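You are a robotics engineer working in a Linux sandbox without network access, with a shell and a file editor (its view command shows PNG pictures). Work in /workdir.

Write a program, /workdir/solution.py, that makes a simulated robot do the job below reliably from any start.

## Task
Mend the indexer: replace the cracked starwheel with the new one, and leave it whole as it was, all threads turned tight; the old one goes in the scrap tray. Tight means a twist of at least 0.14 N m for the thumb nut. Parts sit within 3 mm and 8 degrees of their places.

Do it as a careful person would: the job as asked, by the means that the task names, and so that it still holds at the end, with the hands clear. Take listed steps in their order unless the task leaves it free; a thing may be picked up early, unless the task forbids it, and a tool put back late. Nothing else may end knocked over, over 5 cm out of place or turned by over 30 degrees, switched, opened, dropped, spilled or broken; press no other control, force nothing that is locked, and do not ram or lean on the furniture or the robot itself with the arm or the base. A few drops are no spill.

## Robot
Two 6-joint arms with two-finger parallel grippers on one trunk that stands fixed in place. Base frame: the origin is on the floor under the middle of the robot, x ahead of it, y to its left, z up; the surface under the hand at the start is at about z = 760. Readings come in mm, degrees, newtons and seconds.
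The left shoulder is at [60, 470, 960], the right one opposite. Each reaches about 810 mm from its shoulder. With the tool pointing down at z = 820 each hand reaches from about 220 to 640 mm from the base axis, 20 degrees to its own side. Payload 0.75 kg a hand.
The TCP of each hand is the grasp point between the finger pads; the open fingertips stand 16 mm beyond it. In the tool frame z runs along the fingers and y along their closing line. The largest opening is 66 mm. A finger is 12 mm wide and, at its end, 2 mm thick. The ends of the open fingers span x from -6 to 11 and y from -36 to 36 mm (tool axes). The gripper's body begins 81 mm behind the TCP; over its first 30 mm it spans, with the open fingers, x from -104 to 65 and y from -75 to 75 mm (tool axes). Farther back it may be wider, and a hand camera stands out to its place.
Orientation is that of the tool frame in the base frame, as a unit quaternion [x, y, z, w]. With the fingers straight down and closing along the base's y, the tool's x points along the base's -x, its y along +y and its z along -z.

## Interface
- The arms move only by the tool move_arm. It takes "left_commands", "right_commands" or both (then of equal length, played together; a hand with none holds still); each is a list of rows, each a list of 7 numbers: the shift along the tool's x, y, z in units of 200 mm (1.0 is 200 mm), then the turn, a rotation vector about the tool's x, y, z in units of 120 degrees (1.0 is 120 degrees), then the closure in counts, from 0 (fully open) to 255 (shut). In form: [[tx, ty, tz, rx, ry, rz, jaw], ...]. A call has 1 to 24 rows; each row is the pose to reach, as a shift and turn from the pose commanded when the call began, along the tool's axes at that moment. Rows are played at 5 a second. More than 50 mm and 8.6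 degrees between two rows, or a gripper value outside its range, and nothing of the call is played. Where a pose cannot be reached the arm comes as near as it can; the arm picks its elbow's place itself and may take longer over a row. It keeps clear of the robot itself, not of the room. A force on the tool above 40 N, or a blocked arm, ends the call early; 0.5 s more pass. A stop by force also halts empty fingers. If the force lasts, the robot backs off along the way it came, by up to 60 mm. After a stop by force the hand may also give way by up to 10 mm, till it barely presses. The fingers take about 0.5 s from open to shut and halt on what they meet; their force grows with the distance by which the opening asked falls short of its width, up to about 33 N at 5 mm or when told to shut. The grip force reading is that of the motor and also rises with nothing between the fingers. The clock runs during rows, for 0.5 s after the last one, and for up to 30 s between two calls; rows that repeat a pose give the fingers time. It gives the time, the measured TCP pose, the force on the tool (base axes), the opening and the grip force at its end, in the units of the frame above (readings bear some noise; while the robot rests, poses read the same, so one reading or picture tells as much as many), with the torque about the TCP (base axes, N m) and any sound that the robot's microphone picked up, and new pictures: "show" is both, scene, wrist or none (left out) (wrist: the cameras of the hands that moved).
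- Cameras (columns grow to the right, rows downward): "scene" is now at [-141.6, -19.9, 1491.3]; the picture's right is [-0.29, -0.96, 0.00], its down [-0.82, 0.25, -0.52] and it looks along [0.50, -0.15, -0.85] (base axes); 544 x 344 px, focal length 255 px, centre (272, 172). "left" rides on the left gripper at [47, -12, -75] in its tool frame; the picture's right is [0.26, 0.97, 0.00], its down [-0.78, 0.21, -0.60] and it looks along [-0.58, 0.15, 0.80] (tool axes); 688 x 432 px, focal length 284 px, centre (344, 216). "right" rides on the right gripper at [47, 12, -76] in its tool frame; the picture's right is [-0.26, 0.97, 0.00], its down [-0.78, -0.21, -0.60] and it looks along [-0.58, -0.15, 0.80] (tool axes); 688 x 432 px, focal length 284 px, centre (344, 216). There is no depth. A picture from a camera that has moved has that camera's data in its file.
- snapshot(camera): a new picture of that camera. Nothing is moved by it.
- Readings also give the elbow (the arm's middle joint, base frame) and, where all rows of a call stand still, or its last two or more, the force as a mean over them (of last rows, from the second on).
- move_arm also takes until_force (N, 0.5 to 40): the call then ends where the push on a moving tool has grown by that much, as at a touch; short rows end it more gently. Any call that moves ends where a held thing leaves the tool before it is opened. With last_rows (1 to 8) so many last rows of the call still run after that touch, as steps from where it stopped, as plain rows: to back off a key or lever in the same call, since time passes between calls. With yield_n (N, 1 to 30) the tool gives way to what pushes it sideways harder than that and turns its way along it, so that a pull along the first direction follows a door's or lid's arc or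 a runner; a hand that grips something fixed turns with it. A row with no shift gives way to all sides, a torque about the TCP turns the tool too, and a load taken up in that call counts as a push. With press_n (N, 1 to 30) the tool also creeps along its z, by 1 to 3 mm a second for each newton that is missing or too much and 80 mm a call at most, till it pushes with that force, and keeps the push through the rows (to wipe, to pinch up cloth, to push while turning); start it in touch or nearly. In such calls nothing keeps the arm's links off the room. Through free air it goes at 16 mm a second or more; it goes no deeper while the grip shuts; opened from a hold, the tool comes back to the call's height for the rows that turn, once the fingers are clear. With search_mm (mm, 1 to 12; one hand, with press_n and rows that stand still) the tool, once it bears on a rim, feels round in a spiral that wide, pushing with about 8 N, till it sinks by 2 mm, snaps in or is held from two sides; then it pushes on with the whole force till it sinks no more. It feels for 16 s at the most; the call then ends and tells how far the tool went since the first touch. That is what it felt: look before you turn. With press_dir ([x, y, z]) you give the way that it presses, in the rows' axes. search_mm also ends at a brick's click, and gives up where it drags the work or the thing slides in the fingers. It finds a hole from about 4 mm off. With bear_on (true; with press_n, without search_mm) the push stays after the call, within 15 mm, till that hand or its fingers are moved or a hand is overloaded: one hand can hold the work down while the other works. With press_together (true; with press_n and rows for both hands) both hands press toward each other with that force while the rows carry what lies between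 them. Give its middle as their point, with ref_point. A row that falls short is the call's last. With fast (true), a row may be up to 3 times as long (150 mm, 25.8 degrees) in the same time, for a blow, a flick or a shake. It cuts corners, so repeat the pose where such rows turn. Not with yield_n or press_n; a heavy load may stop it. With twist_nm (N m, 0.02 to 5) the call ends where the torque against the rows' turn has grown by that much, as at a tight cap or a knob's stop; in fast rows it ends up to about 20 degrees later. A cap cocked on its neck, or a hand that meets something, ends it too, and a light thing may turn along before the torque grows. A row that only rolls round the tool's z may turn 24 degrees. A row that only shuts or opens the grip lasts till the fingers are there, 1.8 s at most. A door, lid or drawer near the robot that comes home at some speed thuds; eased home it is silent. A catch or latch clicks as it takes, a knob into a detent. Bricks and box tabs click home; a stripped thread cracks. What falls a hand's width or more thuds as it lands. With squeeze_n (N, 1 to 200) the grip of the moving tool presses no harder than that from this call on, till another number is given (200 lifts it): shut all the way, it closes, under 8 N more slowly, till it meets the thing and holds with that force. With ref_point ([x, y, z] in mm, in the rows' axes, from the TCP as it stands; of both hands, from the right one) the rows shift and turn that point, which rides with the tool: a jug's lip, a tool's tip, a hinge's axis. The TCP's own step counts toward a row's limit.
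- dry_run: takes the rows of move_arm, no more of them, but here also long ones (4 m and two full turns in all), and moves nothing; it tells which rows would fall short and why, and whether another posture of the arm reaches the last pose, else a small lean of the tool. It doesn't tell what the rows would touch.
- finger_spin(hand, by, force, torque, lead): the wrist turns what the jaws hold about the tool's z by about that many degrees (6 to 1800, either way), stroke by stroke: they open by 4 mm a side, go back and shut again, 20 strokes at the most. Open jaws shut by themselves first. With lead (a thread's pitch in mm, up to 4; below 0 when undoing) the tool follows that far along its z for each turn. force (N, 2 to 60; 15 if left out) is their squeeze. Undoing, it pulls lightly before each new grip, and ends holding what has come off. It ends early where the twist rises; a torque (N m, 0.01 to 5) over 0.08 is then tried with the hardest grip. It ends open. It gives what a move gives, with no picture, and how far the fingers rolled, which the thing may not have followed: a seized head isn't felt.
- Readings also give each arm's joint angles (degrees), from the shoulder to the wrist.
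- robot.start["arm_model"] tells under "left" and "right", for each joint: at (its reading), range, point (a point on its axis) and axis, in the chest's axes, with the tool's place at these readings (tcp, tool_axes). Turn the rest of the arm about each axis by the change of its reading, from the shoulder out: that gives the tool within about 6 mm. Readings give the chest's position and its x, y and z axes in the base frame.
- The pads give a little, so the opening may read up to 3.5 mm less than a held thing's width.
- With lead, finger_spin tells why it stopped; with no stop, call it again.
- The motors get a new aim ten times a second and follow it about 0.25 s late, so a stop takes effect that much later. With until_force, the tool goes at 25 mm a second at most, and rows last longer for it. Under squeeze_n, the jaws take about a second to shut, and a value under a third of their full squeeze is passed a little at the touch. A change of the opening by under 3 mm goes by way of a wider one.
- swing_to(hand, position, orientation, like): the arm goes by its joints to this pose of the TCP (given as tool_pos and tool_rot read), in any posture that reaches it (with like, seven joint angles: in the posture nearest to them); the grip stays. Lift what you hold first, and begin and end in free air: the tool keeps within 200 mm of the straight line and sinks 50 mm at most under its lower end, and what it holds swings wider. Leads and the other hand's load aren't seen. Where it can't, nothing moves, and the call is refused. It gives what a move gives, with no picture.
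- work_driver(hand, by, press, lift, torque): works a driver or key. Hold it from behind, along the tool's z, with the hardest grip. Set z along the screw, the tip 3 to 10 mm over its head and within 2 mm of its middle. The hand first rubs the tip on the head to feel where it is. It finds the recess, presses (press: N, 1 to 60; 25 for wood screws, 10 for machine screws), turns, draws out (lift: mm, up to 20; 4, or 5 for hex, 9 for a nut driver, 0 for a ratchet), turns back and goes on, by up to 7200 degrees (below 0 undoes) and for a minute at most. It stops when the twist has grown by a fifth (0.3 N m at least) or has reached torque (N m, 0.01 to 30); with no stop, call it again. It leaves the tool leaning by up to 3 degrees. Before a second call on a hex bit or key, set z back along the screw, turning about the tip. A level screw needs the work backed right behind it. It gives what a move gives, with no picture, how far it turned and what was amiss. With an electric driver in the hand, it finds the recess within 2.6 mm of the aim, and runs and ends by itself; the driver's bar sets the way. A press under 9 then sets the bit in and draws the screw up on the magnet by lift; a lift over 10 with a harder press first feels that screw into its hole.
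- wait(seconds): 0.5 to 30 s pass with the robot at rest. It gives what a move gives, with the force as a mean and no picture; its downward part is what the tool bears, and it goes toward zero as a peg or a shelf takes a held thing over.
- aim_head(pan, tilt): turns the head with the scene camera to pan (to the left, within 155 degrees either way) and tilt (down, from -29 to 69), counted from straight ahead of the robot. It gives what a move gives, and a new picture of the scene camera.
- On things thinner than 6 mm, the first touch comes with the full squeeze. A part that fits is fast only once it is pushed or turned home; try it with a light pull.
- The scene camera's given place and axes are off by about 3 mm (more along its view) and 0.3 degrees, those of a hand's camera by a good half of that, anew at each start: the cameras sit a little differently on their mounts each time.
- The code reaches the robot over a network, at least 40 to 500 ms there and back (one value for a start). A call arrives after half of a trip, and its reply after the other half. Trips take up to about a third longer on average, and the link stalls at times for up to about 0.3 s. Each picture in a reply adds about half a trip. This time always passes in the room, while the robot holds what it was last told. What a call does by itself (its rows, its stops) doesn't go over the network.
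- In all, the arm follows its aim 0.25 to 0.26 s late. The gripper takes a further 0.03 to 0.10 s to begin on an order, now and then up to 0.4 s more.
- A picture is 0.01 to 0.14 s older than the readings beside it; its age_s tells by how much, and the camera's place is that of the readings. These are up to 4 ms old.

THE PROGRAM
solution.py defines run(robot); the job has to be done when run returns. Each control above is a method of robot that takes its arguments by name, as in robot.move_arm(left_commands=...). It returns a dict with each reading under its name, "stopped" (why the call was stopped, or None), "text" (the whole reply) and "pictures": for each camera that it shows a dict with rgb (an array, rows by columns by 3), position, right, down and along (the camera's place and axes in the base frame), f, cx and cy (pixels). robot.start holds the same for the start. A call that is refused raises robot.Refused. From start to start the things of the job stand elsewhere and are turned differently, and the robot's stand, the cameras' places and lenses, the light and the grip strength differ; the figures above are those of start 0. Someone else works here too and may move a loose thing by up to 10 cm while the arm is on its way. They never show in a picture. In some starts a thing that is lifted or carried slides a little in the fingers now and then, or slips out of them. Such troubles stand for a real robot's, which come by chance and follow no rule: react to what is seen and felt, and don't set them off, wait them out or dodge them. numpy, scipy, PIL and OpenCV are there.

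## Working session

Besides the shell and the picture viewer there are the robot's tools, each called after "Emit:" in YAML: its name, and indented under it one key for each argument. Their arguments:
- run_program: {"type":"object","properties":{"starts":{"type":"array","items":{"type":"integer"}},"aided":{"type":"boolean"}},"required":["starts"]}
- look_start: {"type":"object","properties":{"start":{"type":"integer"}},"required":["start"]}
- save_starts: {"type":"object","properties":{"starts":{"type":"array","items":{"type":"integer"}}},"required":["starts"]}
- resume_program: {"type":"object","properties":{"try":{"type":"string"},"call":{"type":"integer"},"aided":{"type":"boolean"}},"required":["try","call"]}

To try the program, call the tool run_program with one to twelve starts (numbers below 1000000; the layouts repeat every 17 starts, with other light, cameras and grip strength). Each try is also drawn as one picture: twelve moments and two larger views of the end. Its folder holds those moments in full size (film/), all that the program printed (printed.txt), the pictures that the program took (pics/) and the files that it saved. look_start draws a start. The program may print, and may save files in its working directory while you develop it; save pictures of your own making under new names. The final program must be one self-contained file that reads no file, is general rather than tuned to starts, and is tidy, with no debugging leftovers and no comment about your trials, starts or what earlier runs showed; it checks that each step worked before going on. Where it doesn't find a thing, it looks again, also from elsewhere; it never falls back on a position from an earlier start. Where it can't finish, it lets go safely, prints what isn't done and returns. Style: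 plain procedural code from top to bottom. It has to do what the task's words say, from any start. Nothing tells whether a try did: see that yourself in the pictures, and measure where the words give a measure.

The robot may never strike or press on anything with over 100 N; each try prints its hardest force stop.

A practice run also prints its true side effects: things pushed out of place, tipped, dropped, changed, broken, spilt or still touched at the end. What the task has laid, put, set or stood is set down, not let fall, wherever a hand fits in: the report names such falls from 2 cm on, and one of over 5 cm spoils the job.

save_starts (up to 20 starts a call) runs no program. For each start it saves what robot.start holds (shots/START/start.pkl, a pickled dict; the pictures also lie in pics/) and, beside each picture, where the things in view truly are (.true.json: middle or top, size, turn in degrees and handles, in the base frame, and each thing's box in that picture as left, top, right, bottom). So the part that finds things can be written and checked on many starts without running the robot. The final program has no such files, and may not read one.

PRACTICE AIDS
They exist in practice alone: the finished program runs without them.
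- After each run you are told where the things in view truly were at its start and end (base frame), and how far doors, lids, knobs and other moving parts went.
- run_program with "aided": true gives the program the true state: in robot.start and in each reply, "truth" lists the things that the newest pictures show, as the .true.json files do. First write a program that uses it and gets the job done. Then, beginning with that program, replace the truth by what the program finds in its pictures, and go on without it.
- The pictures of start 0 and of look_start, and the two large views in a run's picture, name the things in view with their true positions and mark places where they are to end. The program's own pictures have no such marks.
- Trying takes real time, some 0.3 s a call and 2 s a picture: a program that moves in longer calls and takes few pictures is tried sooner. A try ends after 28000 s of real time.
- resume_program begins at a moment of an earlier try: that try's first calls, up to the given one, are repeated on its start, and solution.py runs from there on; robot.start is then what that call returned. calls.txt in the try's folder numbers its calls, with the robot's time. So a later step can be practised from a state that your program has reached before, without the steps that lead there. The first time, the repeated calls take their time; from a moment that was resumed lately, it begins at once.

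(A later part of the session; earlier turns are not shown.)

View /tmp/m.png

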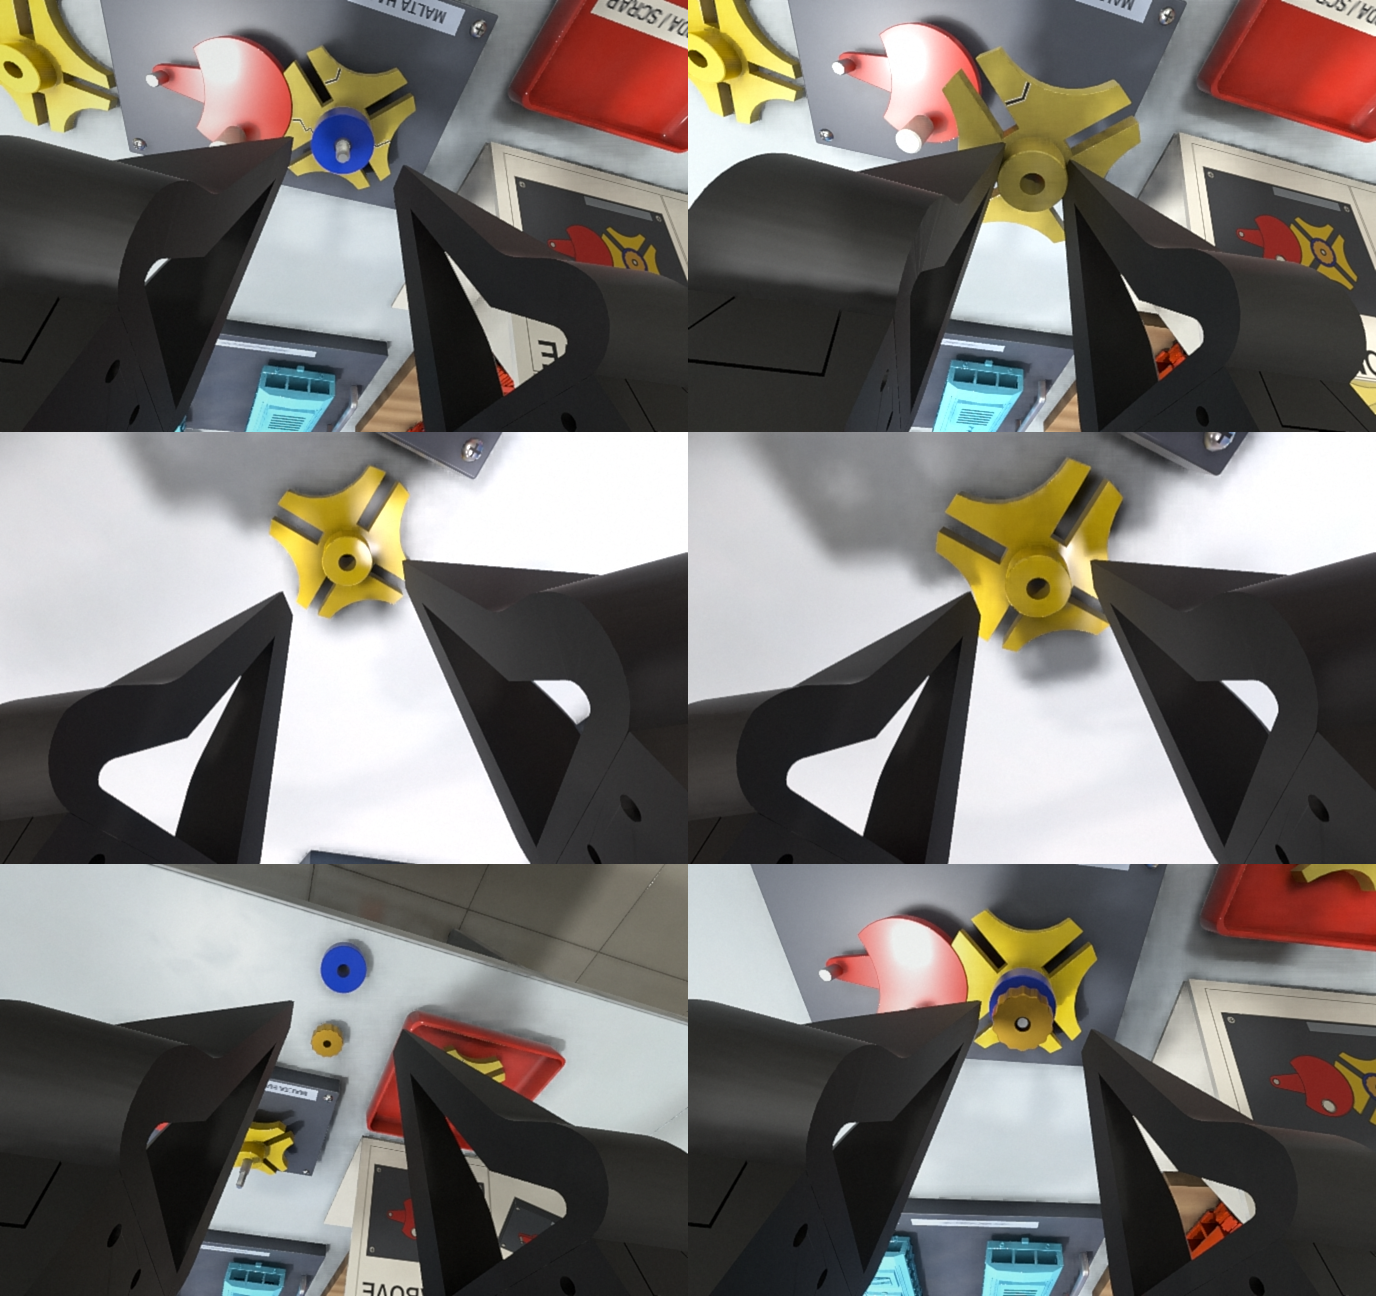

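Emit:
run_program:
  starts: [17,2,3,7,8,9,10,11,12,13,14,16]
  aided: true

```text
start 17: the program ran to its end; ended at 422 s after 301 calls; force stops 0; side effects: none; picture: runs/020_start17/film.png
truly, at the start (base frame, mm): new starwheel middle [362.0, -214.0, 770.0], turned 16.0 degrees; thrust collar middle [410.0, 12.0, 817.0], turned -90.0 degrees; thumb nut middle [410.0, 12.0, 831.0], turned -90.0 degrees; cracked starwheel middle [410.0, 12.0, 801.0], turned -90.0 degrees; scrap tray top [320.0, 170.0, 764.0], turned -90.0 degrees; driver disc middle [412.0, -45.0, 794.0], turned to 0.0 degrees (shut 0.0, open 360.0); scrap tray middle [320.0, 170.0, 771.0], turned -90.0 degrees; indexer leaflet middle [501.0, 325.0, 893.0], turned -90.0 degrees
truly, at the end (base frame, mm): new starwheel middle [362.0, -214.0, 770.0], turned 16.0 degrees; thrust collar middle [295.0, 58.0, 766.0], turned -89.0 degrees; thumb nut middle [306.0, 148.0, 772.0], turned -115.0 degrees; cracked starwheel middle [326.0, 163.0, 783.0], turned -91.0 degrees; scrap tray top [321.0, 168.0, 764.0], turned -90.0 degrees; scrap tray middle [321.0, 168.0, 771.0], turned -90.0 degrees; indexer leaflet middle [501.0, 325.0, 893.0], turned -90.0 degrees; driver disc middle [412.0, -45.0, 794.0], turned to 0.0 degrees (shut 0.0, open 360.0)
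truly, parts that move: driver disc turns from 0 (shut) to 360 (open) degrees: 0 at the start, 0 to 0 on the way, 0 at the end
44 [329.1 158.1 772.9   0.2   0.8  -1.9] (326.0, 163.0, 2.0, -91.0, 14)
237 sight old wheel 0.48 [331.8 152.1 764.9  -0.1  -0.5   2.4] (326.0, 163.0, 2.0, -91.0, 14)
      238 move l [281.6  99.6 877.2] [ 0.7 -3.6  7.8 -1.1 -0.6  0.3] [-1.4, 5.8, -0.6] 38.8
239 sight old wheel 0.54 [334.7 158.8 766.5  -0.4   0.   -3.7] (326.0, 163.0, 2.0, -91.0, 14)
239 sight old wheel 0.15 [190.4 260.  759.    0.1   0.3  31.7] (326.0, 163.0, 2.0, -91.0, 14)
249 sight old wheel 0.44 [329.3 158.3 772.9  -0.1   0.9  -2. ] (326.0, 163.0, 2.0, -91.0, 14)
251 sight old wheel 0.48 [330.  156.2 775.   -0.6   0.7  -1.3] (326.0, 163.0, 2.0, -91.0, 14)
253 sight old wheel 0.57 [334.7 158.6 766.5   0.   -0.2  -3.5] (326.0, 163.0, 2.0, -91.0, 14)
253 sight old wheel 0.20 [190.5 258.6 760.2   0.1   0.3  33.9] (326.0, 163.0, 2.0, -91.0, 14)
263 sight old wheel 0.44 [329.5 158.4 772.3  -0.2   0.8  -1.9] (326.0, 163.0, 2.0, -91.0, 14)
265 sight old wheel 0.48 [330.3 156.9 776.1  -0.5  -0.1  -0.4] (326.0, 163.0, 2.0, -91.0, 14)
      266 move l [279.1  99.3 878.2] [ 3.2 -3.3  6.8 -0.9 -0.5  0.4] [-3.1, 6.2, -0.2] 38.8
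267 sight old wheel 0.54 [334.3 158.4 767.1  -0.   -0.1  -3.7] (326.0, 163.0, 2.0, -91.0, 14)
267 sight old wheel 0.17 [190.3 259.1 759.1   0.1   0.3  33.7] (326.0, 163.0, 2.0, -91.0, 14)
      274 move l [248.2 301.3 952.2] [ 2.  -2.5  8.  -1.2 -1.6  0.6] [-2.1, 4.6, -1.8] 38.8
277 sight old wheel 0.44 [332.2 157.4 760.   -0.   -0.4  -0. ] (326.0, 163.0, 2.0, -91.0, 14)
279 sight old wheel 0.45 [333.5 150.4 760.3   0.1  -0.4   1.5] (326.0, 163.0, 2.0, -91.0, 14)
      280 move l [279.9  99.  877.6] [ 2.4 -3.   7.4 -0.9 -0.5  0.6] [-3.0, 5.9, -0.1] 38.8
281 sight old wheel 0.53 [334.8 158.6 766.7  -0.3   0.   -3.8] (326.0, 163.0, 2.0, -91.0, 14)
281 sight old wheel 0.20 [190.5 259.4 758.4   0.1   0.3  33.9] (326.0, 163.0, 2.0, -91.0, 14)
291 sight old wheel 0.41 [331.5 157.5 762.2  -0.5  -0.4  -0.8] (326.0, 163.0, 2.0, -91.0, 14)
293 sight old wheel 0.46 [332.1 154.4 770.7  -0.7   0.   -3.2] (326.0, 163.0, 2.0, -91.0, 14)
      294 move l [280.  100.2 877.1] [ 2.3 -4.2  7.9 -1.1 -0.5  0.1] [-2.8, 6.9, 0.3] 38.8
295 sight old wheel 0.51 [334.7 158.5 766.5  -0.1  -0.3  -3.7] (326.0, 163.0, 2.0, -91.0, 14)
295 sight old wheel 0.16 [190.3 259.4 758.    0.1   0.3  33.5] (326.0, 163.0, 2.0, -91.0, 14)
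Stopped: the old wheel could not be picked up. Not done: putting the cracked starwheel in the scrap tray, fitting the new starwheel, fitting the collar, screwing the thumb nut tight.

start 2: the program ran to its end; ended at 399 s after 298 calls; force stops 0; side effects: none; picture: runs/020_start2/film.png
truly, at the start (base frame, mm): new starwheel middle [397.0, -158.0, 770.0], turned -174.0 degrees; thrust collar middle [410.0, 12.0, 817.0], turned -90.0 degrees; thumb nut middle [410.0, 12.0, 831.0], turned -90.0 degrees; cracked starwheel middle [410.0, 12.0, 801.0], turned -90.0 degrees; scrap tray top [320.0, 170.0, 764.0], turned -90.0 degrees; driver disc middle [412.0, -45.0, 794.0], turned to 0.0 degrees (shut 0.0, open 360.0); scrap tray middle [320.0, 170.0, 771.0], turned -90.0 degrees; indexer leaflet middle [493.0, 330.0, 893.0], turned -90.0 degrees
truly, at the end (base frame, mm): new starwheel middle [397.0, -158.0, 770.0], turned -174.0 degrees; thrust collar middle [294.0, 63.0, 766.0], turned -91.0 degrees; thumb nut middle [306.0, 143.0, 772.0], turned -111.0 degrees; cracked starwheel middle [326.0, 164.0, 783.0], turned -86.0 degrees; scrap tray top [320.0, 167.0, 764.0], turned -90.0 degrees; indexer leaflet middle [493.0, 330.0, 893.0], turned -90.0 degrees; scrap tray middle [320.0, 167.0, 771.0], turned -90.0 degrees; driver disc middle [412.0, -45.0, 794.0], turned to 0.0 degrees (shut 0.0, open 360.0)
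truly, parts that move: driver disc turns from 0 (shut) to 360 (open) degrees: 0 at the start, 0 to 0 on the way, 0 at the end
el 0.45 [322.4 155.8 767.6   0.2  -0.2   2.5] (326.0, 164.0, 2.0, -86.0, 13)
      226 move l [269.1 106.6 876.6] [ 2.2 -4.3  8.4 -1.  -0.3  0.2] [-3.7, 7.1, -0.2] 38.9
227 sight old wheel 0.45 [322.5 161.5 768.3   0.1   0.6   4.5] (326.0, 164.0, 2.0, -86.0, 13)
      234 move l [276.2 240.  916.6] [ 1.4 -5.1  7.5 -1.1 -1.  -0.1] [-3.7, 3.7, -0.4] 38.9
236 sight old wheel 0.48 [318.7 158.4 765.3   0.1  -0.4   6.1] (326.0, 164.0, 2.0, -86.0, 13)
238 sight old wheel 0.48 [319.5 158.1 773.5  -0.1  -0.4   3.6] (326.0, 164.0, 2.0, -86.0, 13)
      239 move l [271.  105.6 877. ] [ 0.3 -3.3  8.  -0.9 -0.4  0.1] [-2.5, 6.1, -1.1] 38.9
240 sight old wheel 0.46 [322.3 161.4 768.3  -0.    0.7   4.5] (326.0, 164.0, 2.0, -86.0, 13)
      247 move l [273.9 240.1 915.2] [ 3.5 -5.4  9.6 -1.2 -1.3  0.3] [-2.7, 4.9, -0.6] 38.9
249 sight old wheel 0.45 [318.7 158.3 765.3   0.2  -0.2   6.2] (326.0, 164.0, 2.0, -86.0, 13)
251 sight old wheel 0.43 [322.6 155.6 767.3   0.   -0.2   2.4] (326.0, 164.0, 2.0, -86.0, 13)
253 sight old wheel 0.54 [322.7 161.3 766.8   0.1   0.8   3.2] (326.0, 164.0, 2.0, -86.0, 13)
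      260 move l [277.  240.1 915.4] [ 0.7 -5.2  8.3 -1.4 -1.1  0.1] [-3.2, 4.8, -0.7] 38.9
262 sight old wheel 0.44 [318.5 158.6 765.8   0.3  -0.1   6.1] (326.0, 164.0, 2.0, -86.0, 13)
264 sight old wheel 0.45 [321.6 155.9 768.9   0.   -0.1   2.6] (326.0, 164.0, 2.0, -86.0, 13)
266 sight old wheel 0.45 [322.2 161.3 768.7   0.1   0.8   4.5] (326.0, 164.0, 2.0, -86.0, 13)
      273 move l [276.2 239.4 915.4] [ 0.5 -5.   8.5 -1.2 -1.   0. ] [-3.4, 5.0, -1.8] 38.9
275 sight old wheel 0.47 [319.2 158.3 764.5   0.   -0.7   6.2] (326.0, 164.0, 2.0, -86.0, 13)
277 sight old wheel 0.44 [321.6 156.1 768.4  -0.1  -0.1   2.7] (326.0, 164.0, 2.0, -86.0, 13)
      278 move l [269.1 106.4 878. ] [ 2.2 -4.1  7.  -0.9 -0.4 -0. ] [-4.1, 6.0, -0.3] 38.9
279 sight old wheel 0.45 [322.  161.4 768.2   0.    0.8   4.7] (326.0, 164.0, 2.0, -86.0, 13)
      286 move l [274.7 239.1 917.3] [ 3.3 -4.1  6.6 -1.1 -1.1 -0.1] [-3.4, 3.8, -0.4] 38.9
288 sight old wheel 0.47 [319.1 158.2 764.   -0.1  -0.7   6.2] (326.0, 164.0, 2.0, -86.0, 13)
290 sight old wheel 0.47 [321.4 156.  768.4   0.1  -0.2   2.5] (326.0, 164.0, 2.0, -86.0, 13)
292 sight old wheel 0.49 [321.1 162.  764.9  -0.    0.8   8.9] (326.0, 164.0, 2.0, -86.0, 13)
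Stopped: the old wheel could not be picked up. Not done: putting the cracked starwheel in the scrap tray, fitting the new starwheel, fitting the collar, screwing the thumb nut tight.

start 3: the program ran to its end; ended at 596 s after 409 calls; force stops 0; side effects: none; picture: runs/020_start3/film.png
truly, at the start (base frame, mm): new starwheel middle [324.0, -274.0, 770.0], turned -46.0 degrees; thrust collar middle [410.0, -38.0, 817.0], turned -90.0 degrees; thumb nut middle [410.0, -38.0, 831.0], turned -90.0 degrees; cracked starwheel middle [410.0, -38.0, 801.0], turned -90.0 degrees; scrap tray top [320.0, 120.0, 764.0], turned -90.0 degrees; scrap tray middle [320.0, 120.0, 771.0], turned -90.0 degrees; indexer leaflet middle [495.0, 266.0, 893.0], turned -91.0 degrees; driver disc middle [412.0, -95.0, 794.0], turned to 0.0 degrees (shut 0.0, open 360.0)
truly, at the end (base frame, mm): new starwheel middle [410.0, -38.0, 801.0], turned -1.0 degrees; thrust collar middle [410.0, -38.0, 817.0], turned -76.0 degrees; thumb nut middle [410.0, -38.0, 831.0], turned 11.0 degrees; cracked starwheel middle [330.0, 116.0, 774.0], turned -90.0 degrees; scrap tray top [320.0, 120.0, 764.0], turned -90.0 degrees; indexer leaflet middle [495.0, 266.0, 893.0], turned -91.0 degrees; scrap tray middle [320.0, 120.0, 771.0], turned -90.0 degrees; driver disc middle [412.0, -95.0, 794.0], turned to 1.9 degrees (shut 0.0, open 360.0)
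truly, parts that move: driver disc turns from 0 (shut) to 360 (open) degrees: 0 at the start, 0 to 1.9 on the way, 1.9 at the end
8   0.  -20.    0.1  -0.2   0.1]
318 do up 3 -119.38 [0.07, 0.16, 0.07] (410.0, -38.0, 68.0, 157.0, 0)
326 grasp thumb nut 23.20 [  1.3   0.  -18.3   0.2  -0.5  -0.2]
327 do up 4 -119.49 [0.1, 0.24, 0.04] (410.0, -38.0, 68.0, 37.0, 0)
332 grasp thumb nut 23.20 [  1.2   0.  -20.6   0.2  -0.5  -0.3]
333 do up 5 -119.20 [0.06, 0.05, 0.07] (410.0, -38.0, 67.0, -82.0, 0)
336 grasp thumb nut 23.40 [ -0.4   0.  -19.4  -0.1   0.    0.1]
337 do up 6 -119.22 [0.11, 0.1, 0.07] (410.0, -38.0, 67.0, 158.0, 0)
341 grasp thumb nut 23.40 [ -0.5   0.  -21.4  -0.1  -0.1   0. ]
342 do up 7 -119.41 [-0.03, 0.14, 0.11] (410.0, -38.0, 67.0, 39.0, 0)
347 grasp thumb nut 23.20 [ -0.4   0.  -19.4  -0.2  -0.1  -0.6]
348 do up 8 -119.02 [-0.05, 0.17, 0.07] (410.0, -38.0, 66.0, -81.0, 0)
352 grasp thumb nut 23.20 [  0.7   0.  -19.9  -0.1   0.    0. ]
353 do up 9 -118.92 [0.1, -0.02, 0.1] (410.0, -38.0, 66.0, 160.0, 0)
359 grasp thumb nut 23.20 [  0.3   0.  -19.9  -0.    0.3  -0.1]
360 do up 10 -119.38 [0.05, 0.15, 0.03] (410.0, -38.0, 66.0, 39.0, 0)
365 grasp thumb nut 23.20 [ -0.    0.  -20.4   0.1   0.1  -0.8]
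366 do up 11 -119.59 [0.07, 0.16, 0.04] (410.0, -38.0, 65.0, -82.0, 0)
371 grasp thumb nut 23.20 [  0.5   0.  -18.9   0.3  -0.   -0.3]
372 do up 12 -119.28 [-0.08, 0.01, 0.07] (410.0, -38.0, 65.0, 159.0, 0)
375 grasp thumb nut 23.20 [  0.9   0.  -18.4   0.2  -0.    0.7]
376 do up 13 -118.96 [-0.08, 0.08, 0.09] (410.0, -38.0, 65.0, 39.0, 0)
382 grasp thumb nut 23.40 [ -0.    0.  -19.3   0.2   0.2   0.1]
383 do up 14 -119.46 [0.08, -0.03, 0.05] (410.0, -38.0, 64.0, -82.0, 0)
388 grasp thumb nut 23.20 [  0.4   0.  -19.2   0.1   0.   -0.1]
389 do up 15 -119.95 [0.08, 0.15, 0.06] (410.0, -38.0, 64.0, 158.0, 0)
394 grasp thumb nut 23.20 [ -0.3   0.  -20.1  -0.1   0.3  -0.3]
395 do up 16 -119.60 [0.12, 0.02, 0.13] (410.0, -38.0, 64.0, 37.0, 0)
399 grasp thumb nut 23.20 [ -0.5   0.  -21.2  -0.1   0.   -0.2]
      STOP 400 stopped in row 7 (right hand): the torque grew by the amount asked; the commanded pose is now the measured one
400 do up 17 -26.65 [-0.07, 0.0, -0.21] (410.0, -38.0, 64.0, 11.0, 0)
401 tighten 0.12 0.07 (410.0, -38.0, 64.0, 11.0, 0)
402 tighten 0.42 0.07 (410.0, -38.0, 64.0, 11.0, 0)
405 site 0.72 [ 0.2 -0.1  0.1 -0.1 -0.1 -0.4] [-0.6  0.6 -0.1 -0.4  0.6 -3.5]
405 on post thumb nut 0.91 [-0.4 -0.3 63.6  0.  -0.  -1.6] (410.0, -38.0, 64.0, 11.0, 0)
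CHECKPOINT screwing the thumb nut tight 405 589.2
The indexer is mended and the cracked starwheel is in the scrap tray.

start 7: the program ran to its end; ended at 695 s after 381 calls; force stops 0; side effects: none; picture: runs/020_start7/film.png
truly, at the start (base frame, mm): new starwheel middle [409.0, -275.0, 770.0], turned -67.0 degrees; thrust collar middle [410.0, -38.0, 817.0], turned -90.0 degrees; thumb nut middle [410.0, -38.0, 831.0], turned -90.0 degrees; cracked starwheel middle [410.0, -38.0, 801.0], turned -90.0 degrees; scrap tray top [320.0, 120.0, 764.0], turned -90.0 degrees; scrap tray middle [320.0, 120.0, 771.0], turned -90.0 degrees; driver disc middle [412.0, -95.0, 794.0], turned to 0.0 degrees (shut 0.0, open 360.0); indexer leaflet middle [501.0, 275.0, 893.0], turned -90.0 degrees; model carrier middle [671.0, 302.0, 805.0], turned -91.0 degrees
truly, at the end (base frame, mm): new starwheel middle [410.0, -38.0, 801.0], turned 0.0 degrees; cracked starwheel middle [325.0, 113.0, 774.0], turned -90.0 degrees; scrap tray top [320.0, 120.0, 764.0], turned -90.0 degrees; indexer leaflet middle [501.0, 275.0, 893.0], turned -90.0 degrees; scrap tray middle [320.0, 120.0, 771.0], turned -90.0 degrees; driver disc middle [412.0, -95.0, 794.0], turned to 0.7 degrees (shut 0.0, open 360.0)
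truly, parts that move: driver disc turns from 0 (shut) to 360 (open) degrees: 0 at the start, 0 to 0.7 on the way, 0.7 at the end
   0.  -19.6   0.1   0.2  -0.3]
304 do up 3 -119.75 [-0.03, 0.13, 0.1] (410.0, -38.0, 68.0, 127.0, 0)
309 grasp thumb nut 23.10 [  0.9   0.  -19.5   0.2  -0.   -0.3]
310 do up 4 -119.26 [-0.15, 0.2, 0.07] (410.0, -38.0, 68.0, 8.0, 0)
314 grasp thumb nut 23.10 [  1.    0.  -20.9   0.   -0.1  -0.2]
315 do up 5 -118.99 [-0.03, 0.21, 0.1] (410.0, -38.0, 67.0, -111.0, 0)
318 grasp thumb nut 23.50 [ -0.1   0.  -20.9  -0.1  -0.1   0.6]
319 do up 6 -119.63 [0.0, 0.25, 0.05] (410.0, -38.0, 67.0, 130.0, 0)
324 grasp thumb nut 23.30 [ -0.3   0.  -20.9  -0.2   0.   -0.2]
325 do up 7 -118.99 [-0.03, 0.2, 0.06] (410.0, -38.0, 67.0, 10.0, 0)
328 grasp thumb nut 23.30 [  0.6   0.  -20.1  -0.1  -0.    0.3]
329 do up 8 -119.14 [0.07, 0.13, 0.08] (410.0, -38.0, 66.0, -110.0, 0)
333 grasp thumb nut 23.30 [  0.9   0.  -19.6  -0.1  -0.1  -0.1]
334 do up 9 -119.43 [0.09, 0.12, 0.08] (410.0, -38.0, 66.0, 130.0, 0)
337 grasp thumb nut 23.30 [  1.7   0.  -20.2   0.2  -0.2   0.4]
338 do up 10 -118.88 [-0.12, 0.02, 0.11] (410.0, -38.0, 66.0, 11.0, 0)
342 grasp thumb nut 23.30 [  0.6   0.  -20.6   0.2  -0.    0.2]
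343 do up 11 -119.17 [0.02, 0.25, 0.06] (410.0, -38.0, 65.0, -109.0, 0)
348 grasp thumb nut 23.30 [  0.6   0.  -19.2   0.1   0.1   0.1]
349 do up 12 -119.12 [0.02, 0.13, 0.11] (410.0, -38.0, 65.0, 130.0, 0)
354 grasp thumb nut 23.30 [  0.3   0.  -19.8  -0.1  -0.1   0. ]
355 do up 13 -119.48 [0.11, 0.09, 0.09] (410.0, -38.0, 65.0, 10.0, 0)
358 grasp thumb nut 23.50 [ -0.9   0.  -19.8   0.1   0.1   0.4]
359 do up 14 -119.61 [0.06, 0.23, 0.08] (410.0, -38.0, 64.0, -111.0, 0)
362 grasp thumb nut 23.50 [ -0.5   0.  -20.1   0.   -0.1   0.4]
363 do up 15 -119.47 [-0.07, 0.32, 0.06] (410.0, -38.0, 64.0, 129.0, 0)
367 grasp thumb nut 23.30 [  0.3   0.  -20.2   0.1  -0.3   0. ]
368 do up 16 -119.07 [-0.05, 0.33, 0.14] (410.0, -38.0, 64.0, 9.0, 0)
371 grasp thumb nut 23.30 [  0.8   0.  -20.2   0.3  -0.3   0.5]
      STOP 372 stopped in row 5 (right hand): the torque grew by the amount asked; the commanded pose is now the measured one
372 do up 17 -18.67 [0.02, -0.03, -0.22] (410.0, -38.0, 64.0, -11.0, 0)
373 tighten 0.20 0.08 (410.0, -38.0, 64.0, -11.0, 0)
374 tighten 0.31 0.08 (410.0, -38.0, 64.0, -11.0, 0)
377 site 0.83 [0.3 0.8 0.2 0.2 0.  0.1] [-2.5  3.2  1.3  0.1 -1.2 -1.1]
377 on post thumb nut 0.88 [-0.4 -0.2 63.8  0.  -0.   0.7] (410.0, -38.0, 64.0, -11.0, 0)
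CHECKPOINT screwing the thumb nut tight 377 686.7
The indexer is mended and the cracked starwheel is in the scrap tray.

start 8: the program ran to its end; ended at 628 s after 440 calls; force stops 0; side effects: none; picture: runs/020_start8/film.png
truly, at the start (base frame, mm): new starwheel middle [422.0, -256.0, 770.0], turned 113.0 degrees; thrust collar middle [460.0, -38.0, 817.0], turned -90.0 degrees; thumb nut middle [460.0, -38.0, 831.0], turned -90.0 degrees; cracked starwheel middle [460.0, -38.0, 801.0], turned -90.0 degrees; scrap tray top [370.0, 120.0, 764.0], turned -90.0 degrees; scrap tray middle [370.0, 120.0, 771.0], turned -90.0 degrees; driver disc middle [462.0, -95.0, 794.0], turned to 0.0 degrees (shut 0.0, open 360.0); indexer leaflet middle [545.0, 270.0, 893.0], turned -89.0 degrees
truly, at the end (base frame, mm): new starwheel middle [460.0, -38.0, 801.0], turned -180.0 degrees; thumb nut middle [460.0, -38.0, 831.0], turned -117.0 degrees; cracked starwheel middle [373.0, 114.0, 774.0], turned -90.0 degrees; scrap tray top [370.0, 120.0, 764.0], turned -90.0 degrees; scrap tray middle [370.0, 120.0, 771.0], turned -90.0 degrees; indexer leaflet middle [545.0, 270.0, 893.0], turned -89.0 degrees; driver disc middle [462.0, -95.0, 794.0], turned to -0.0 degrees (shut 0.0, open 360.0)
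truly, parts that move: driver disc turns from 0 (shut) to 360 (open) degrees: 0 at the start, 0 to 0 on the way, -0 at the end
 thumb nut 23.20 [ -0.6   0.  -21.2  -0.2   0.3  -0.3]
350 do up 4 -118.99 [-0.04, -0.25, 0.11] (460.0, -38.0, 68.0, -83.0, 0)
355 grasp thumb nut 23.20 [  0.9   0.  -18.9   0.    0.2  -0.5]
356 do up 5 -119.42 [0.01, -0.09, 0.1] (460.0, -38.0, 67.0, 157.0, 0)
359 grasp thumb nut 23.20 [  0.6   0.  -19.    0.    0.1   0.1]
360 do up 6 -119.10 [-0.15, 0.01, 0.08] (460.0, -38.0, 67.0, 38.0, 0)
363 grasp thumb nut 23.20 [  0.9   0.  -18.8   0.    0.1   0.5]
364 do up 7 -119.23 [-0.03, -0.03, 0.08] (460.0, -38.0, 67.0, -81.0, 0)
368 grasp thumb nut 23.20 [  1.3   0.  -18.6  -0.   -0.    0.1]
369 do up 8 -119.25 [-0.12, 0.08, 0.06] (460.0, -38.0, 66.0, 159.0, 0)
376 grasp thumb nut 23.20 [ -0.1   0.  -21.    0.    0.3  -0.2]
377 do up 9 -119.46 [-0.19, 0.16, 0.07] (460.0, -38.0, 66.0, 39.0, 0)
380 grasp thumb nut 23.50 [ -0.3   0.  -20.1  -0.1   0.2   0.8]
381 do up 10 -118.99 [-0.01, -0.2, 0.04] (460.0, -38.0, 66.0, -81.0, 0)
388 grasp thumb nut 23.20 [  0.3   0.  -20.9   0.1  -0.1  -0.3]
389 do up 11 -119.31 [-0.16, -0.09, 0.08] (460.0, -38.0, 65.0, 159.0, 0)
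394 grasp thumb nut 23.20 [  0.4   0.  -21.8  -0.1   0.1  -0.3]
395 do up 12 -119.56 [0.1, -0.18, 0.04] (460.0, -38.0, 65.0, 39.0, 0)
401 grasp thumb nut 23.20 [  0.3   0.  -21.1   0.1  -0.2   0.1]
402 do up 13 -119.27 [-0.25, 0.06, 0.05] (460.0, -38.0, 65.0, -81.0, 0)
      406 move r [456.5 -32.1 853.2] [-2.6 -2.7 -8.2 -0.9  0.8 -0.4] [8.0, 8.7, 0.0] 38.2
411 grasp thumb nut 23.20 [  0.8   0.  -21.1  -0.   -0.3   0.1]
412 do up 14 -119.74 [0.34, -0.17, 0.09] (460.0, -38.0, 64.0, 159.0, 0)
417 grasp thumb nut 23.50 [  0.1   0.  -19.6   0.1   0.5  -0.5]
418 do up 15 -119.44 [0.08, -0.28, 0.08] (460.0, -38.0, 64.0, 39.0, 0)
422 grasp thumb nut 23.20 [  0.5   0.  -19.9  -0.3  -0.1  -0.9]
423 do up 16 -119.48 [-0.1, 0.17, 0.09] (460.0, -38.0, 64.0, -81.0, 0)
428 grasp thumb nut 23.50 [ -0.9   0.  -19.8   0.3   0.1  -0.1]
      STOP 429 stopped in row 9 (right hand): the torque grew by the amount asked; the commanded pose is now the measured one
429 do up 17 -37.09 [-0.04, -0.07, -0.18] (460.0, -38.0, 64.0, -117.0, 0)
430 tighten 0.16 0.08 (460.0, -38.0, 64.0, -117.0, 0)
431 tighten 0.49 0.08 (460.0, -38.0, 64.0, -117.0, 0)
435 site 0.80 [-0.6 -0.   0.  -0.2  0.1  0.1] [-4.3 -3.9 -2.  -4.   0.7  2.3]
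435 on post thumb nut 0.94 [-0.2  0.4 63.9 -0.  -0.  -1.9] (460.0, -38.0, 64.0, -117.0, 0)
CHECKPOINT screwing the thumb nut tight 435 620.1
The indexer is mended and the cracked starwheel is in the scrap tray.

start 9: the program ran to its end; ended at 392 s after 294 calls; force stops 0; side effects: none; picture: runs/020_start9/film.png
truly, at the start (base frame, mm): new starwheel middle [338.0, -243.0, 770.0], turned -55.0 degrees; thrust collar middle [410.0, 12.0, 817.0], turned -90.0 degrees; thumb nut middle [410.0, 12.0, 831.0], turned -90.0 degrees; cracked starwheel middle [410.0, 12.0, 801.0], turned -90.0 degrees; scrap tray top [320.0, 170.0, 764.0], turned -90.0 degrees; scrap tray middle [320.0, 170.0, 771.0], turned -90.0 degrees; driver disc middle [412.0, -45.0, 794.0], turned to 0.0 degrees (shut 0.0, open 360.0); indexer leaflet middle [501.0, 325.0, 893.0], turned -90.0 degrees
truly, at the end (base frame, mm): new starwheel middle [338.0, -243.0, 770.0], turned -55.0 degrees; thrust collar middle [295.0, 58.0, 766.0], turned -90.0 degrees; thumb nut middle [308.0, 141.0, 771.0], turned -115.0 degrees; cracked starwheel middle [322.0, 170.0, 783.0], turned -93.0 degrees; scrap tray top [320.0, 170.0, 764.0], turned -90.0 degrees; scrap tray middle [320.0, 170.0, 771.0], turned -90.0 degrees; indexer leaflet middle [501.0, 325.0, 893.0], turned -90.0 degrees; driver disc middle [412.0, -45.0, 794.0], turned to -0.0 degrees (shut 0.0, open 360.0)
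truly, parts that move: driver disc turns from 0 (shut) to 360 (open) degrees: 0 at the start, 0 to 0 on the way, -0 at the end
326.3 174.6 768.2  -0.    0.5  -2.5] (322.0, 170.0, 4.0, -93.0, 15)
206 sight old wheel 0.50 [323.9 169.4 764.8  -0.4   0.4  -3.5] (322.0, 170.0, 4.0, -93.0, 15)
208 sight old wheel 0.52 [324.8 168.6 771.4  -0.5  -0.3  -1.9] (322.0, 170.0, 4.0, -93.0, 15)
210 sight old wheel 0.52 [327.9 178.  757.7  -0.3   0.1   2. ] (322.0, 170.0, 4.0, -93.0, 15)
      217 move l [282.  239.2 916.8] [ 0.7 -3.3  7.4 -1.2 -0.9 -0.1] [-2.6, 3.9, -1.6] 38.9
219 sight old wheel 0.52 [323.8 169.4 764.9  -0.5   0.6  -3.4] (322.0, 170.0, 4.0, -93.0, 15)
221 sight old wheel 0.52 [324.3 168.9 771.7  -0.5  -0.5  -1.4] (322.0, 170.0, 4.0, -93.0, 15)
223 sight old wheel 0.53 [327.9 177.9 757.6  -0.4   0.2   2. ] (322.0, 170.0, 4.0, -93.0, 15)
      230 move l [282.2 239.8 916.5] [ 0.5 -3.9  7.4 -1.2 -0.9 -0.2] [-2.6, 3.8, -0.5] 38.9
232 sight old wheel 0.49 [323.7 169.1 765.1  -0.4   0.4  -3.5] (322.0, 170.0, 4.0, -93.0, 15)
234 sight old wheel 0.52 [328.  169.2 761.1  -0.3   0.3  -0.5] (322.0, 170.0, 4.0, -93.0, 15)
236 sight old wheel 0.54 [328.3 178.2 757.7  -0.3   0.2   1.8] (322.0, 170.0, 4.0, -93.0, 15)
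245 sight old wheel 0.50 [324.  169.4 764.5  -0.4   0.3  -3.4] (322.0, 170.0, 4.0, -93.0, 15)
247 sight old wheel 0.55 [324.4 169.2 772.8  -0.4  -0.8  -1.8] (322.0, 170.0, 4.0, -93.0, 15)
249 sight old wheel 0.56 [327.7 177.7 758.9  -0.4  -0.5   2.6] (322.0, 170.0, 4.0, -93.0, 15)
258 sight old wheel 0.51 [324.2 169.4 764.5  -0.4   0.6  -3.6] (322.0, 170.0, 4.0, -93.0, 15)
260 sight old wheel 0.56 [323.9 169.2 773.   -0.4  -0.8  -1.8] (322.0, 170.0, 4.0, -93.0, 15)
262 sight old wheel 0.56 [327.9 178.7 756.6  -0.3   0.2   2.1] (322.0, 170.0, 4.0, -93.0, 15)
271 sight old wheel 0.51 [324.1 169.7 764.4  -0.1   0.5  -3.5] (322.0, 170.0, 4.0, -93.0, 15)
273 sight old wheel 0.60 [324.3 169.3 772.   -0.8  -0.2  -0.9] (322.0, 170.0, 4.0, -93.0, 15)
275 sight old wheel 0.55 [327.8 177.9 757.4  -0.2   0.3   2. ] (322.0, 170.0, 4.0, -93.0, 15)
      282 move l [282.  238.1 915.8] [ 1.2 -1.9  8.  -1.2 -0.9 -0.1] [-2.7, 3.1, 0.3] 38.9
284 sight old wheel 0.50 [324.2 169.6 763.8  -0.2   0.5  -3.5] (322.0, 170.0, 4.0, -93.0, 15)
286 sight old wheel 0.54 [324.6 169.1 771.7  -0.5  -0.4  -1.9] (322.0, 170.0, 4.0, -93.0, 15)
288 sight old wheel 0.53 [327.8 177.9 757.6  -0.2   0.2   2. ] (322.0, 170.0, 4.0, -93.0, 15)
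Stopped: the old wheel could not be picked up. Not done: putting the cracked starwheel in the scrap tray, fitting the new starwheel, fitting the collar, screwing the thumb nut tight.

start 10: the program ran to its end; ended at 717 s after 432 calls; force stops 0; side effects: none; picture: runs/020_start10/film.png
truly, at the start (base frame, mm): new starwheel middle [496.0, -281.0, 770.0], turned 157.0 degrees; thrust collar middle [460.0, -38.0, 817.0], turned -90.0 degrees; thumb nut middle [460.0, -38.0, 831.0], turned -90.0 degrees; cracked starwheel middle [460.0, -38.0, 801.0], turned -90.0 degrees; scrap tray top [370.0, 120.0, 764.0], turned -90.0 degrees; scrap tray middle [370.0, 120.0, 771.0], turned -90.0 degrees; driver disc middle [462.0, -95.0, 794.0], turned to 0.0 degrees (shut 0.0, open 360.0); indexer leaflet middle [546.0, 288.0, 893.0], turned -89.0 degrees
truly, at the end (base frame, mm): new starwheel middle [460.0, -38.0, 801.0], turned 179.0 degrees; thumb nut middle [460.0, -38.0, 831.0], turned -101.0 degrees; cracked starwheel middle [369.0, 113.0, 774.0], turned -90.0 degrees; scrap tray top [370.0, 120.0, 764.0], turned -90.0 degrees; indexer leaflet middle [546.0, 288.0, 893.0], turned -89.0 degrees; scrap tray middle [370.0, 120.0, 771.0], turned -90.0 degrees; driver disc middle [462.0, -95.0, 794.0], turned to 1.1 degrees (shut 0.0, open 360.0)
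truly, parts that move: driver disc turns from 0 (shut) to 360 (open) degrees: 0 at the start, -0.4 to 1.1 on the way, 1.1 at the end
thumb nut 23.30 [ -0.9   0.  -18.8  -0.1   0.3   0.3]
341 do up 4 -118.66 [0.08, -0.03, 0.08] (460.0, -38.0, 68.0, 9.0, 0)
348 grasp thumb nut 23.30 [ -1.3   0.  -18.8   0.   -0.   -0. ]
349 do up 5 -119.27 [0.09, -0.03, 0.11] (460.0, -38.0, 68.0, -111.0, 0)
355 grasp thumb nut 23.30 [ -1.1   0.  -18.4  -0.2   0.3  -0.5]
356 do up 6 -119.15 [0.12, -0.15, 0.11] (460.0, -38.0, 67.0, 130.0, 0)
360 grasp thumb nut 23.30 [  0.2   0.  -20.6   0.    0.1  -0.6]
361 do up 7 -119.01 [-0.04, 0.14, 0.12] (460.0, -38.0, 67.0, 10.0, 0)
364 grasp thumb nut 23.30 [  0.1   0.  -18.7  -0.   -0.1   0.4]
365 do up 8 -119.12 [-0.03, 0.2, 0.08] (460.0, -38.0, 67.0, -109.0, 0)
368 grasp thumb nut 23.70 [  0.1   0.  -21.6   0.1  -0.3   0.9]
369 do up 9 -118.65 [0.01, 0.1, 0.09] (460.0, -38.0, 66.0, 132.0, 0)
373 grasp thumb nut 23.70 [  0.5   0.  -19.9   0.1  -0.3   0.5]
374 do up 10 -119.17 [0.1, -0.11, 0.07] (460.0, -38.0, 66.0, 12.0, 0)
381 grasp thumb nut 23.70 [ -0.9   0.  -20.4   0.1  -0.   -0.3]
382 do up 11 -119.73 [0.09, 0.1, 0.1] (460.0, -38.0, 66.0, -108.0, 0)
385 grasp thumb nut 23.70 [ -0.1   0.  -20.7   0.2  -0.4   0.3]
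386 do up 12 -119.15 [0.05, -0.06, 0.12] (460.0, -38.0, 65.0, 132.0, 0)
390 grasp thumb nut 23.70 [  1.5   0.  -18.6   0.4  -0.7   0.1]
391 do up 13 -118.73 [0.01, 0.1, 0.09] (460.0, -38.0, 65.0, 13.0, 0)
399 grasp thumb nut 23.70 [  0.9   0.  -19.7  -0.   -0.3  -0.1]
400 do up 14 -119.51 [-0.02, -0.03, 0.1] (460.0, -38.0, 65.0, -108.0, 0)
406 grasp thumb nut 23.70 [ -0.4   0.  -19.8  -0.1  -0.    0.2]
407 do up 15 -119.76 [0.18, 0.03, 0.06] (460.0, -38.0, 64.0, 131.0, 0)
415 grasp thumb nut 23.30 [  1.7   0.  -20.    0.1  -0.3  -0.2]
416 do up 16 -119.62 [0.09, 0.13, 0.1] (460.0, -38.0, 64.0, 11.0, 0)
421 grasp thumb nut 23.70 [  0.6   0.  -19.3   0.1  -0.3  -0.4]
      STOP 422 stopped in row 23 (right hand): the torque grew by the amount asked; the commanded pose is now the measured one
422 do up 17 -110.35 [-0.15, -0.01, -0.05] (460.0, -38.0, 64.0, -100.0, 0)
423 tighten 0.22 0.09 (460.0, -38.0, 64.0, -100.0, 0)
424 tighten 0.34 0.09 (460.0, -38.0, 64.0, -101.0, 0)
      426 move r [453.7 -44.3 884.8] [-0.6 -1.  -9.  -0.4  0.4  0.5] [-3.2, -3.2, -1.4] 39.2
427 site 0.76 [-0.9 -0.  -0.9  0.   0.5 -0.3] [-5.  -7.5  1.9  0.2 -0.   4. ]
427 on post thumb nut 0.96 [ -0.5  -0.1  64.3   0.   -0.  -11.5] (460.0, -38.0, 64.0, -101.0, 0)
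CHECKPOINT screwing the thumb nut tight 427 708.0
The indexer is mended and the cracked starwheel is in the scrap tray.

start 11: the program ran to its end; ended at 459 s after 289 calls; force stops 0; side effects: none; picture: runs/020_start11/film.png
truly, at the start (base frame, mm): new starwheel middle [442.0, -265.0, 770.0], turned -130.0 degrees; thrust collar middle [410.0, 12.0, 817.0], turned -90.0 degrees; thumb nut middle [410.0, 12.0, 831.0], turned -90.0 degrees; cracked starwheel middle [410.0, 12.0, 801.0], turned -90.0 degrees; scrap tray top [320.0, 170.0, 764.0], turned -90.0 degrees; scrap tray middle [320.0, 170.0, 771.0], turned -90.0 degrees; driver disc middle [412.0, -45.0, 794.0], turned to 0.0 degrees (shut 0.0, open 360.0); indexer leaflet middle [498.0, 311.0, 893.0], turned -89.0 degrees
truly, at the end (base frame, mm): new starwheel middle [442.0, -265.0, 770.0], turned -130.0 degrees; thrust collar middle [293.0, 61.0, 766.0], turned -89.0 degrees; thumb nut middle [307.0, 149.0, 772.0], turned -112.0 degrees; cracked starwheel middle [327.0, 166.0, 783.0], turned -89.0 degrees; scrap tray top [320.0, 168.0, 764.0], turned -90.0 degrees; scrap tray middle [320.0, 168.0, 771.0], turned -90.0 degrees; indexer leaflet middle [498.0, 311.0, 893.0], turned -89.0 degrees; driver disc middle [412.0, -45.0, 794.0], turned to 0.0 degrees (shut 0.0, open 360.0)
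truly, parts that move: driver disc turns from 0 (shut) to 360 (open) degrees: 0 at the start, 0 to 0 on the way, 0 at the end
.47 [328.2 166.5 776.4  -0.6  -0.1   2.2] (327.0, 166.0, 2.0, -89.0, 14)
205 sight old wheel 0.52 [332.5 167.5 766.3  -0.4   0.5  -0.2] (327.0, 166.0, 2.0, -89.0, 14)
      212 move l [285.4 238.9 915.6] [-0.9 -2.6  8.8 -0.9 -1.1 -0.4] [-3.1, 4.5, -0.2] 39.0
214 sight old wheel 0.41 [328.  166.9 765.   -0.3  -0.7   2.1] (327.0, 166.0, 2.0, -89.0, 14)
216 sight old wheel 0.46 [329.  168.6 774.2  -0.3   0.2   6. ] (327.0, 166.0, 2.0, -89.0, 14)
218 sight old wheel 0.52 [332.3 167.3 766.7  -0.5   0.3  -0.4] (327.0, 166.0, 2.0, -89.0, 14)
      225 move l [284.5 239.7 915.8] [ 0.7 -3.   8.3 -1.3 -0.9 -0.3] [-3.1, 4.6, -0.2] 39.0
227 sight old wheel 0.44 [331.1 169.1 759.8  -0.2   0.5  -0.3] (327.0, 166.0, 2.0, -89.0, 14)
229 sight old wheel 0.44 [328.2 166.1 775.7  -0.5   0.3   1.9] (327.0, 166.0, 2.0, -89.0, 14)
231 sight old wheel 0.52 [332.6 167.5 765.4  -0.6   0.2  -0.4] (327.0, 166.0, 2.0, -89.0, 14)
      238 move l [283.6 241.9 916.3] [ 1.3 -5.3  7.3 -1.2 -1.1 -0. ] [-3.0, 3.9, -0.4] 39.0
240 sight old wheel 0.47 [330.  167.6 766.1  -0.1   0.4  -0.1] (327.0, 166.0, 2.0, -89.0, 14)
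242 sight old wheel 0.47 [328.1 165.8 776.5  -0.5   0.6   1.9] (327.0, 166.0, 2.0, -89.0, 14)
244 sight old wheel 0.54 [332.4 167.2 766.3  -0.3   0.   -0.5] (327.0, 166.0, 2.0, -89.0, 14)
253 sight old wheel 0.43 [330.1 168.6 763.    0.1   1.4   0. ] (327.0, 166.0, 2.0, -89.0, 14)
255 sight old wheel 0.46 [328.9 166.3 774.5  -0.5   0.3   2.4] (327.0, 166.0, 2.0, -89.0, 14)
      256 move l [283.3 108.8 877. ] [-0.2 -2.5  8.  -0.7 -0.2 -0.1] [-3.2, 6.8, 0.4] 39.0
257 sight old wheel 0.51 [334.6 168.2 764.1  -0.7   0.2  -2. ] (327.0, 166.0, 2.0, -89.0, 14)
266 sight old wheel 0.43 [330.8 168.9 760.7  -0.2   0.6  -0.2] (327.0, 166.0, 2.0, -89.0, 14)
268 sight old wheel 0.46 [327.8 165.8 776.8  -0.4   0.6   1.9] (327.0, 166.0, 2.0, -89.0, 14)
      269 move l [283.2 110.4 878. ] [-0.1 -4.1  7.  -0.6 -0.2 -0.2] [-2.4, 5.4, 1.2] 39.0
270 sight old wheel 0.53 [332.3 167.6 766.1  -0.6   0.2  -0.3] (327.0, 166.0, 2.0, -89.0, 14)
279 sight old wheel 0.42 [327.6 167.4 772.4   0.2   1.1   1.4] (327.0, 166.0, 2.0, -89.0, 14)
281 sight old wheel 0.44 [328.6 165.7 775.7  -0.5   0.3   1.6] (327.0, 166.0, 2.0, -89.0, 14)
283 sight old wheel 0.52 [332.6 167.4 766.3  -0.6   0.3  -0.4] (327.0, 166.0, 2.0, -89.0, 14)
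Stopped: the old wheel could not be picked up. Not done: putting the cracked starwheel in the scrap tray, fitting the new starwheel, fitting the collar, screwing the thumb nut tight.

start 12: the program ran to its end; ended at 417 s after 295 calls; force stops 0; side effects: none; picture: runs/020_start12/film.png
truly, at the start (base frame, mm): new starwheel middle [424.0, -152.0, 770.0], turned -82.0 degrees; thrust collar middle [410.0, 12.0, 817.0], turned -90.0 degrees; thumb nut middle [410.0, 12.0, 831.0], turned -90.0 degrees; cracked starwheel middle [410.0, 12.0, 801.0], turned -90.0 degrees; scrap tray top [320.0, 170.0, 764.0], turned -90.0 degrees; driver disc middle [412.0, -45.0, 794.0], turned to 0.0 degrees (shut 0.0, open 360.0); scrap tray middle [320.0, 170.0, 771.0], turned -90.0 degrees; indexer leaflet middle [493.0, 321.0, 893.0], turned -89.0 degrees
truly, at the end (base frame, mm): new starwheel middle [424.0, -152.0, 770.0], turned -82.0 degrees; thrust collar middle [296.0, 57.0, 766.0], turned -89.0 degrees; thumb nut middle [307.0, 145.0, 772.0], turned -114.0 degrees; cracked starwheel middle [325.0, 160.0, 784.0], turned -89.0 degrees; scrap tray top [320.0, 168.0, 764.0], turned -90.0 degrees; scrap tray middle [320.0, 168.0, 771.0], turned -90.0 degrees; indexer leaflet middle [493.0, 321.0, 893.0], turned -89.0 degrees; driver disc middle [412.0, -45.0, 794.0], turned to 0.0 degrees (shut 0.0, open 360.0)
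truly, parts that move: driver disc turns from 0 (shut) to 360 (open) degrees: 0 at the start, 0 to 0 on the way, 0 at the end
 wheel 0.14 [186.8 275.2 758.1   0.1   0.1  34.2] (325.0, 160.0, 2.0, -89.0, 15)
      244 move l [281.8 239.9 916.4] [ 1.1 -3.2  7.6 -1.  -1.1 -0. ] [-3.2, 4.8, 0.5] 38.8
246 sight old wheel 0.44 [328.1 164.3 763.4   0.2   0.1   2. ] (325.0, 160.0, 2.0, -89.0, 15)
248 sight old wheel 0.46 [327.2 164.2 776.3  -0.4  -0.1   1.6] (325.0, 160.0, 2.0, -89.0, 15)
      249 move l [278.  110.5 877. ] [ 2.6 -4.3  8.  -1.  -0.5  0.3] [-3.2, 6.1, 0.6] 38.8
250 sight old wheel 0.51 [330.4 164.7 765.3  -0.2  -0.1  -1.2] (325.0, 160.0, 2.0, -89.0, 15)
250 sight old wheel 0.12 [186.9 271.6 757.5   0.1  -0.   39.6] (325.0, 160.0, 2.0, -89.0, 15)
      257 move l [280.5 240.8 916.2] [ 3.1 -3.7  7.9 -1.  -1.1  0.4] [-3.8, 4.1, -0.6] 38.8
259 sight old wheel 0.42 [329.4 167.2 760.5  -0.4   0.4  -1.2] (325.0, 160.0, 2.0, -89.0, 15)
261 sight old wheel 0.42 [334.8 164.1 762.2  -0.3  -0.    5.7] (325.0, 160.0, 2.0, -89.0, 15)
      262 move l [279.5 111.1 877.3] [ 1.1 -4.9  7.7 -1.  -0.8  0. ] [-3.5, 5.7, -0.3] 38.8
263 sight old wheel 0.50 [330.2 164.5 765.5   0.   -0.2  -1.1] (325.0, 160.0, 2.0, -89.0, 15)
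263 sight old wheel 0.18 [186.8 271.7 757.5   0.1   0.2  33.7] (325.0, 160.0, 2.0, -89.0, 15)
      270 move l [280.6 241.2 916.4] [ 2.9 -4.2  7.3 -1.1 -1.   0. ] [-3.4, 4.3, 0.1] 38.8
272 sight old wheel 0.44 [329.2 166.5 760.4  -0.4   0.5  -1.1] (325.0, 160.0, 2.0, -89.0, 15)
274 sight old wheel 0.45 [327.9 164.1 773.7  -0.3   0.4   2.2] (325.0, 160.0, 2.0, -89.0, 15)
      275 move l [279.8 110.1 875.9] [ 0.8 -3.9  9.1 -1.2 -0.5 -0.1] [-3.2, 6.8, -0.8] 38.8
276 sight old wheel 0.53 [330.2 164.6 765.9  -0.3  -0.1  -1.3] (325.0, 160.0, 2.0, -89.0, 15)
276 sight old wheel 0.05 [189.6 272.9 759.2   0.   -0.1  33.9] (325.0, 160.0, 2.0, -89.0, 15)
      283 move l [282.5 240.4 915.7] [ 0.5 -3.6  8.  -0.8 -1.1  0.1] [-3.3, 5.0, -1.1] 38.8
285 sight old wheel 0.41 [328.1 164.1 762.9   0.1  -0.2   2.2] (325.0, 160.0, 2.0, -89.0, 15)
287 sight old wheel 0.40 [329.2 161.6 763.4  -0.3   0.1  -3.1] (325.0, 160.0, 2.0, -89.0, 15)
      288 move l [278.8 109.8 878. ] [ 1.8 -3.6  7.  -0.9 -0.5  0.4] [-2.5, 5.9, 0.1] 38.8
289 sight old wheel 0.54 [330.2 164.7 765.6  -0.3  -0.2  -1.2] (325.0, 160.0, 2.0, -89.0, 15)
289 sight old wheel 0.15 [186.6 272.5 757.8   0.1   0.2  34.2] (325.0, 160.0, 2.0, -89.0, 15)
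Stopped: the old wheel could not be picked up. Not done: putting the cracked starwheel in the scrap tray, fitting the new starwheel, fitting the collar, screwing the thumb nut tight.

start 13: the program ran to its end; ended at 402 s after 295 calls; force stops 0; side effects: none; picture: runs/020_start13/film.png
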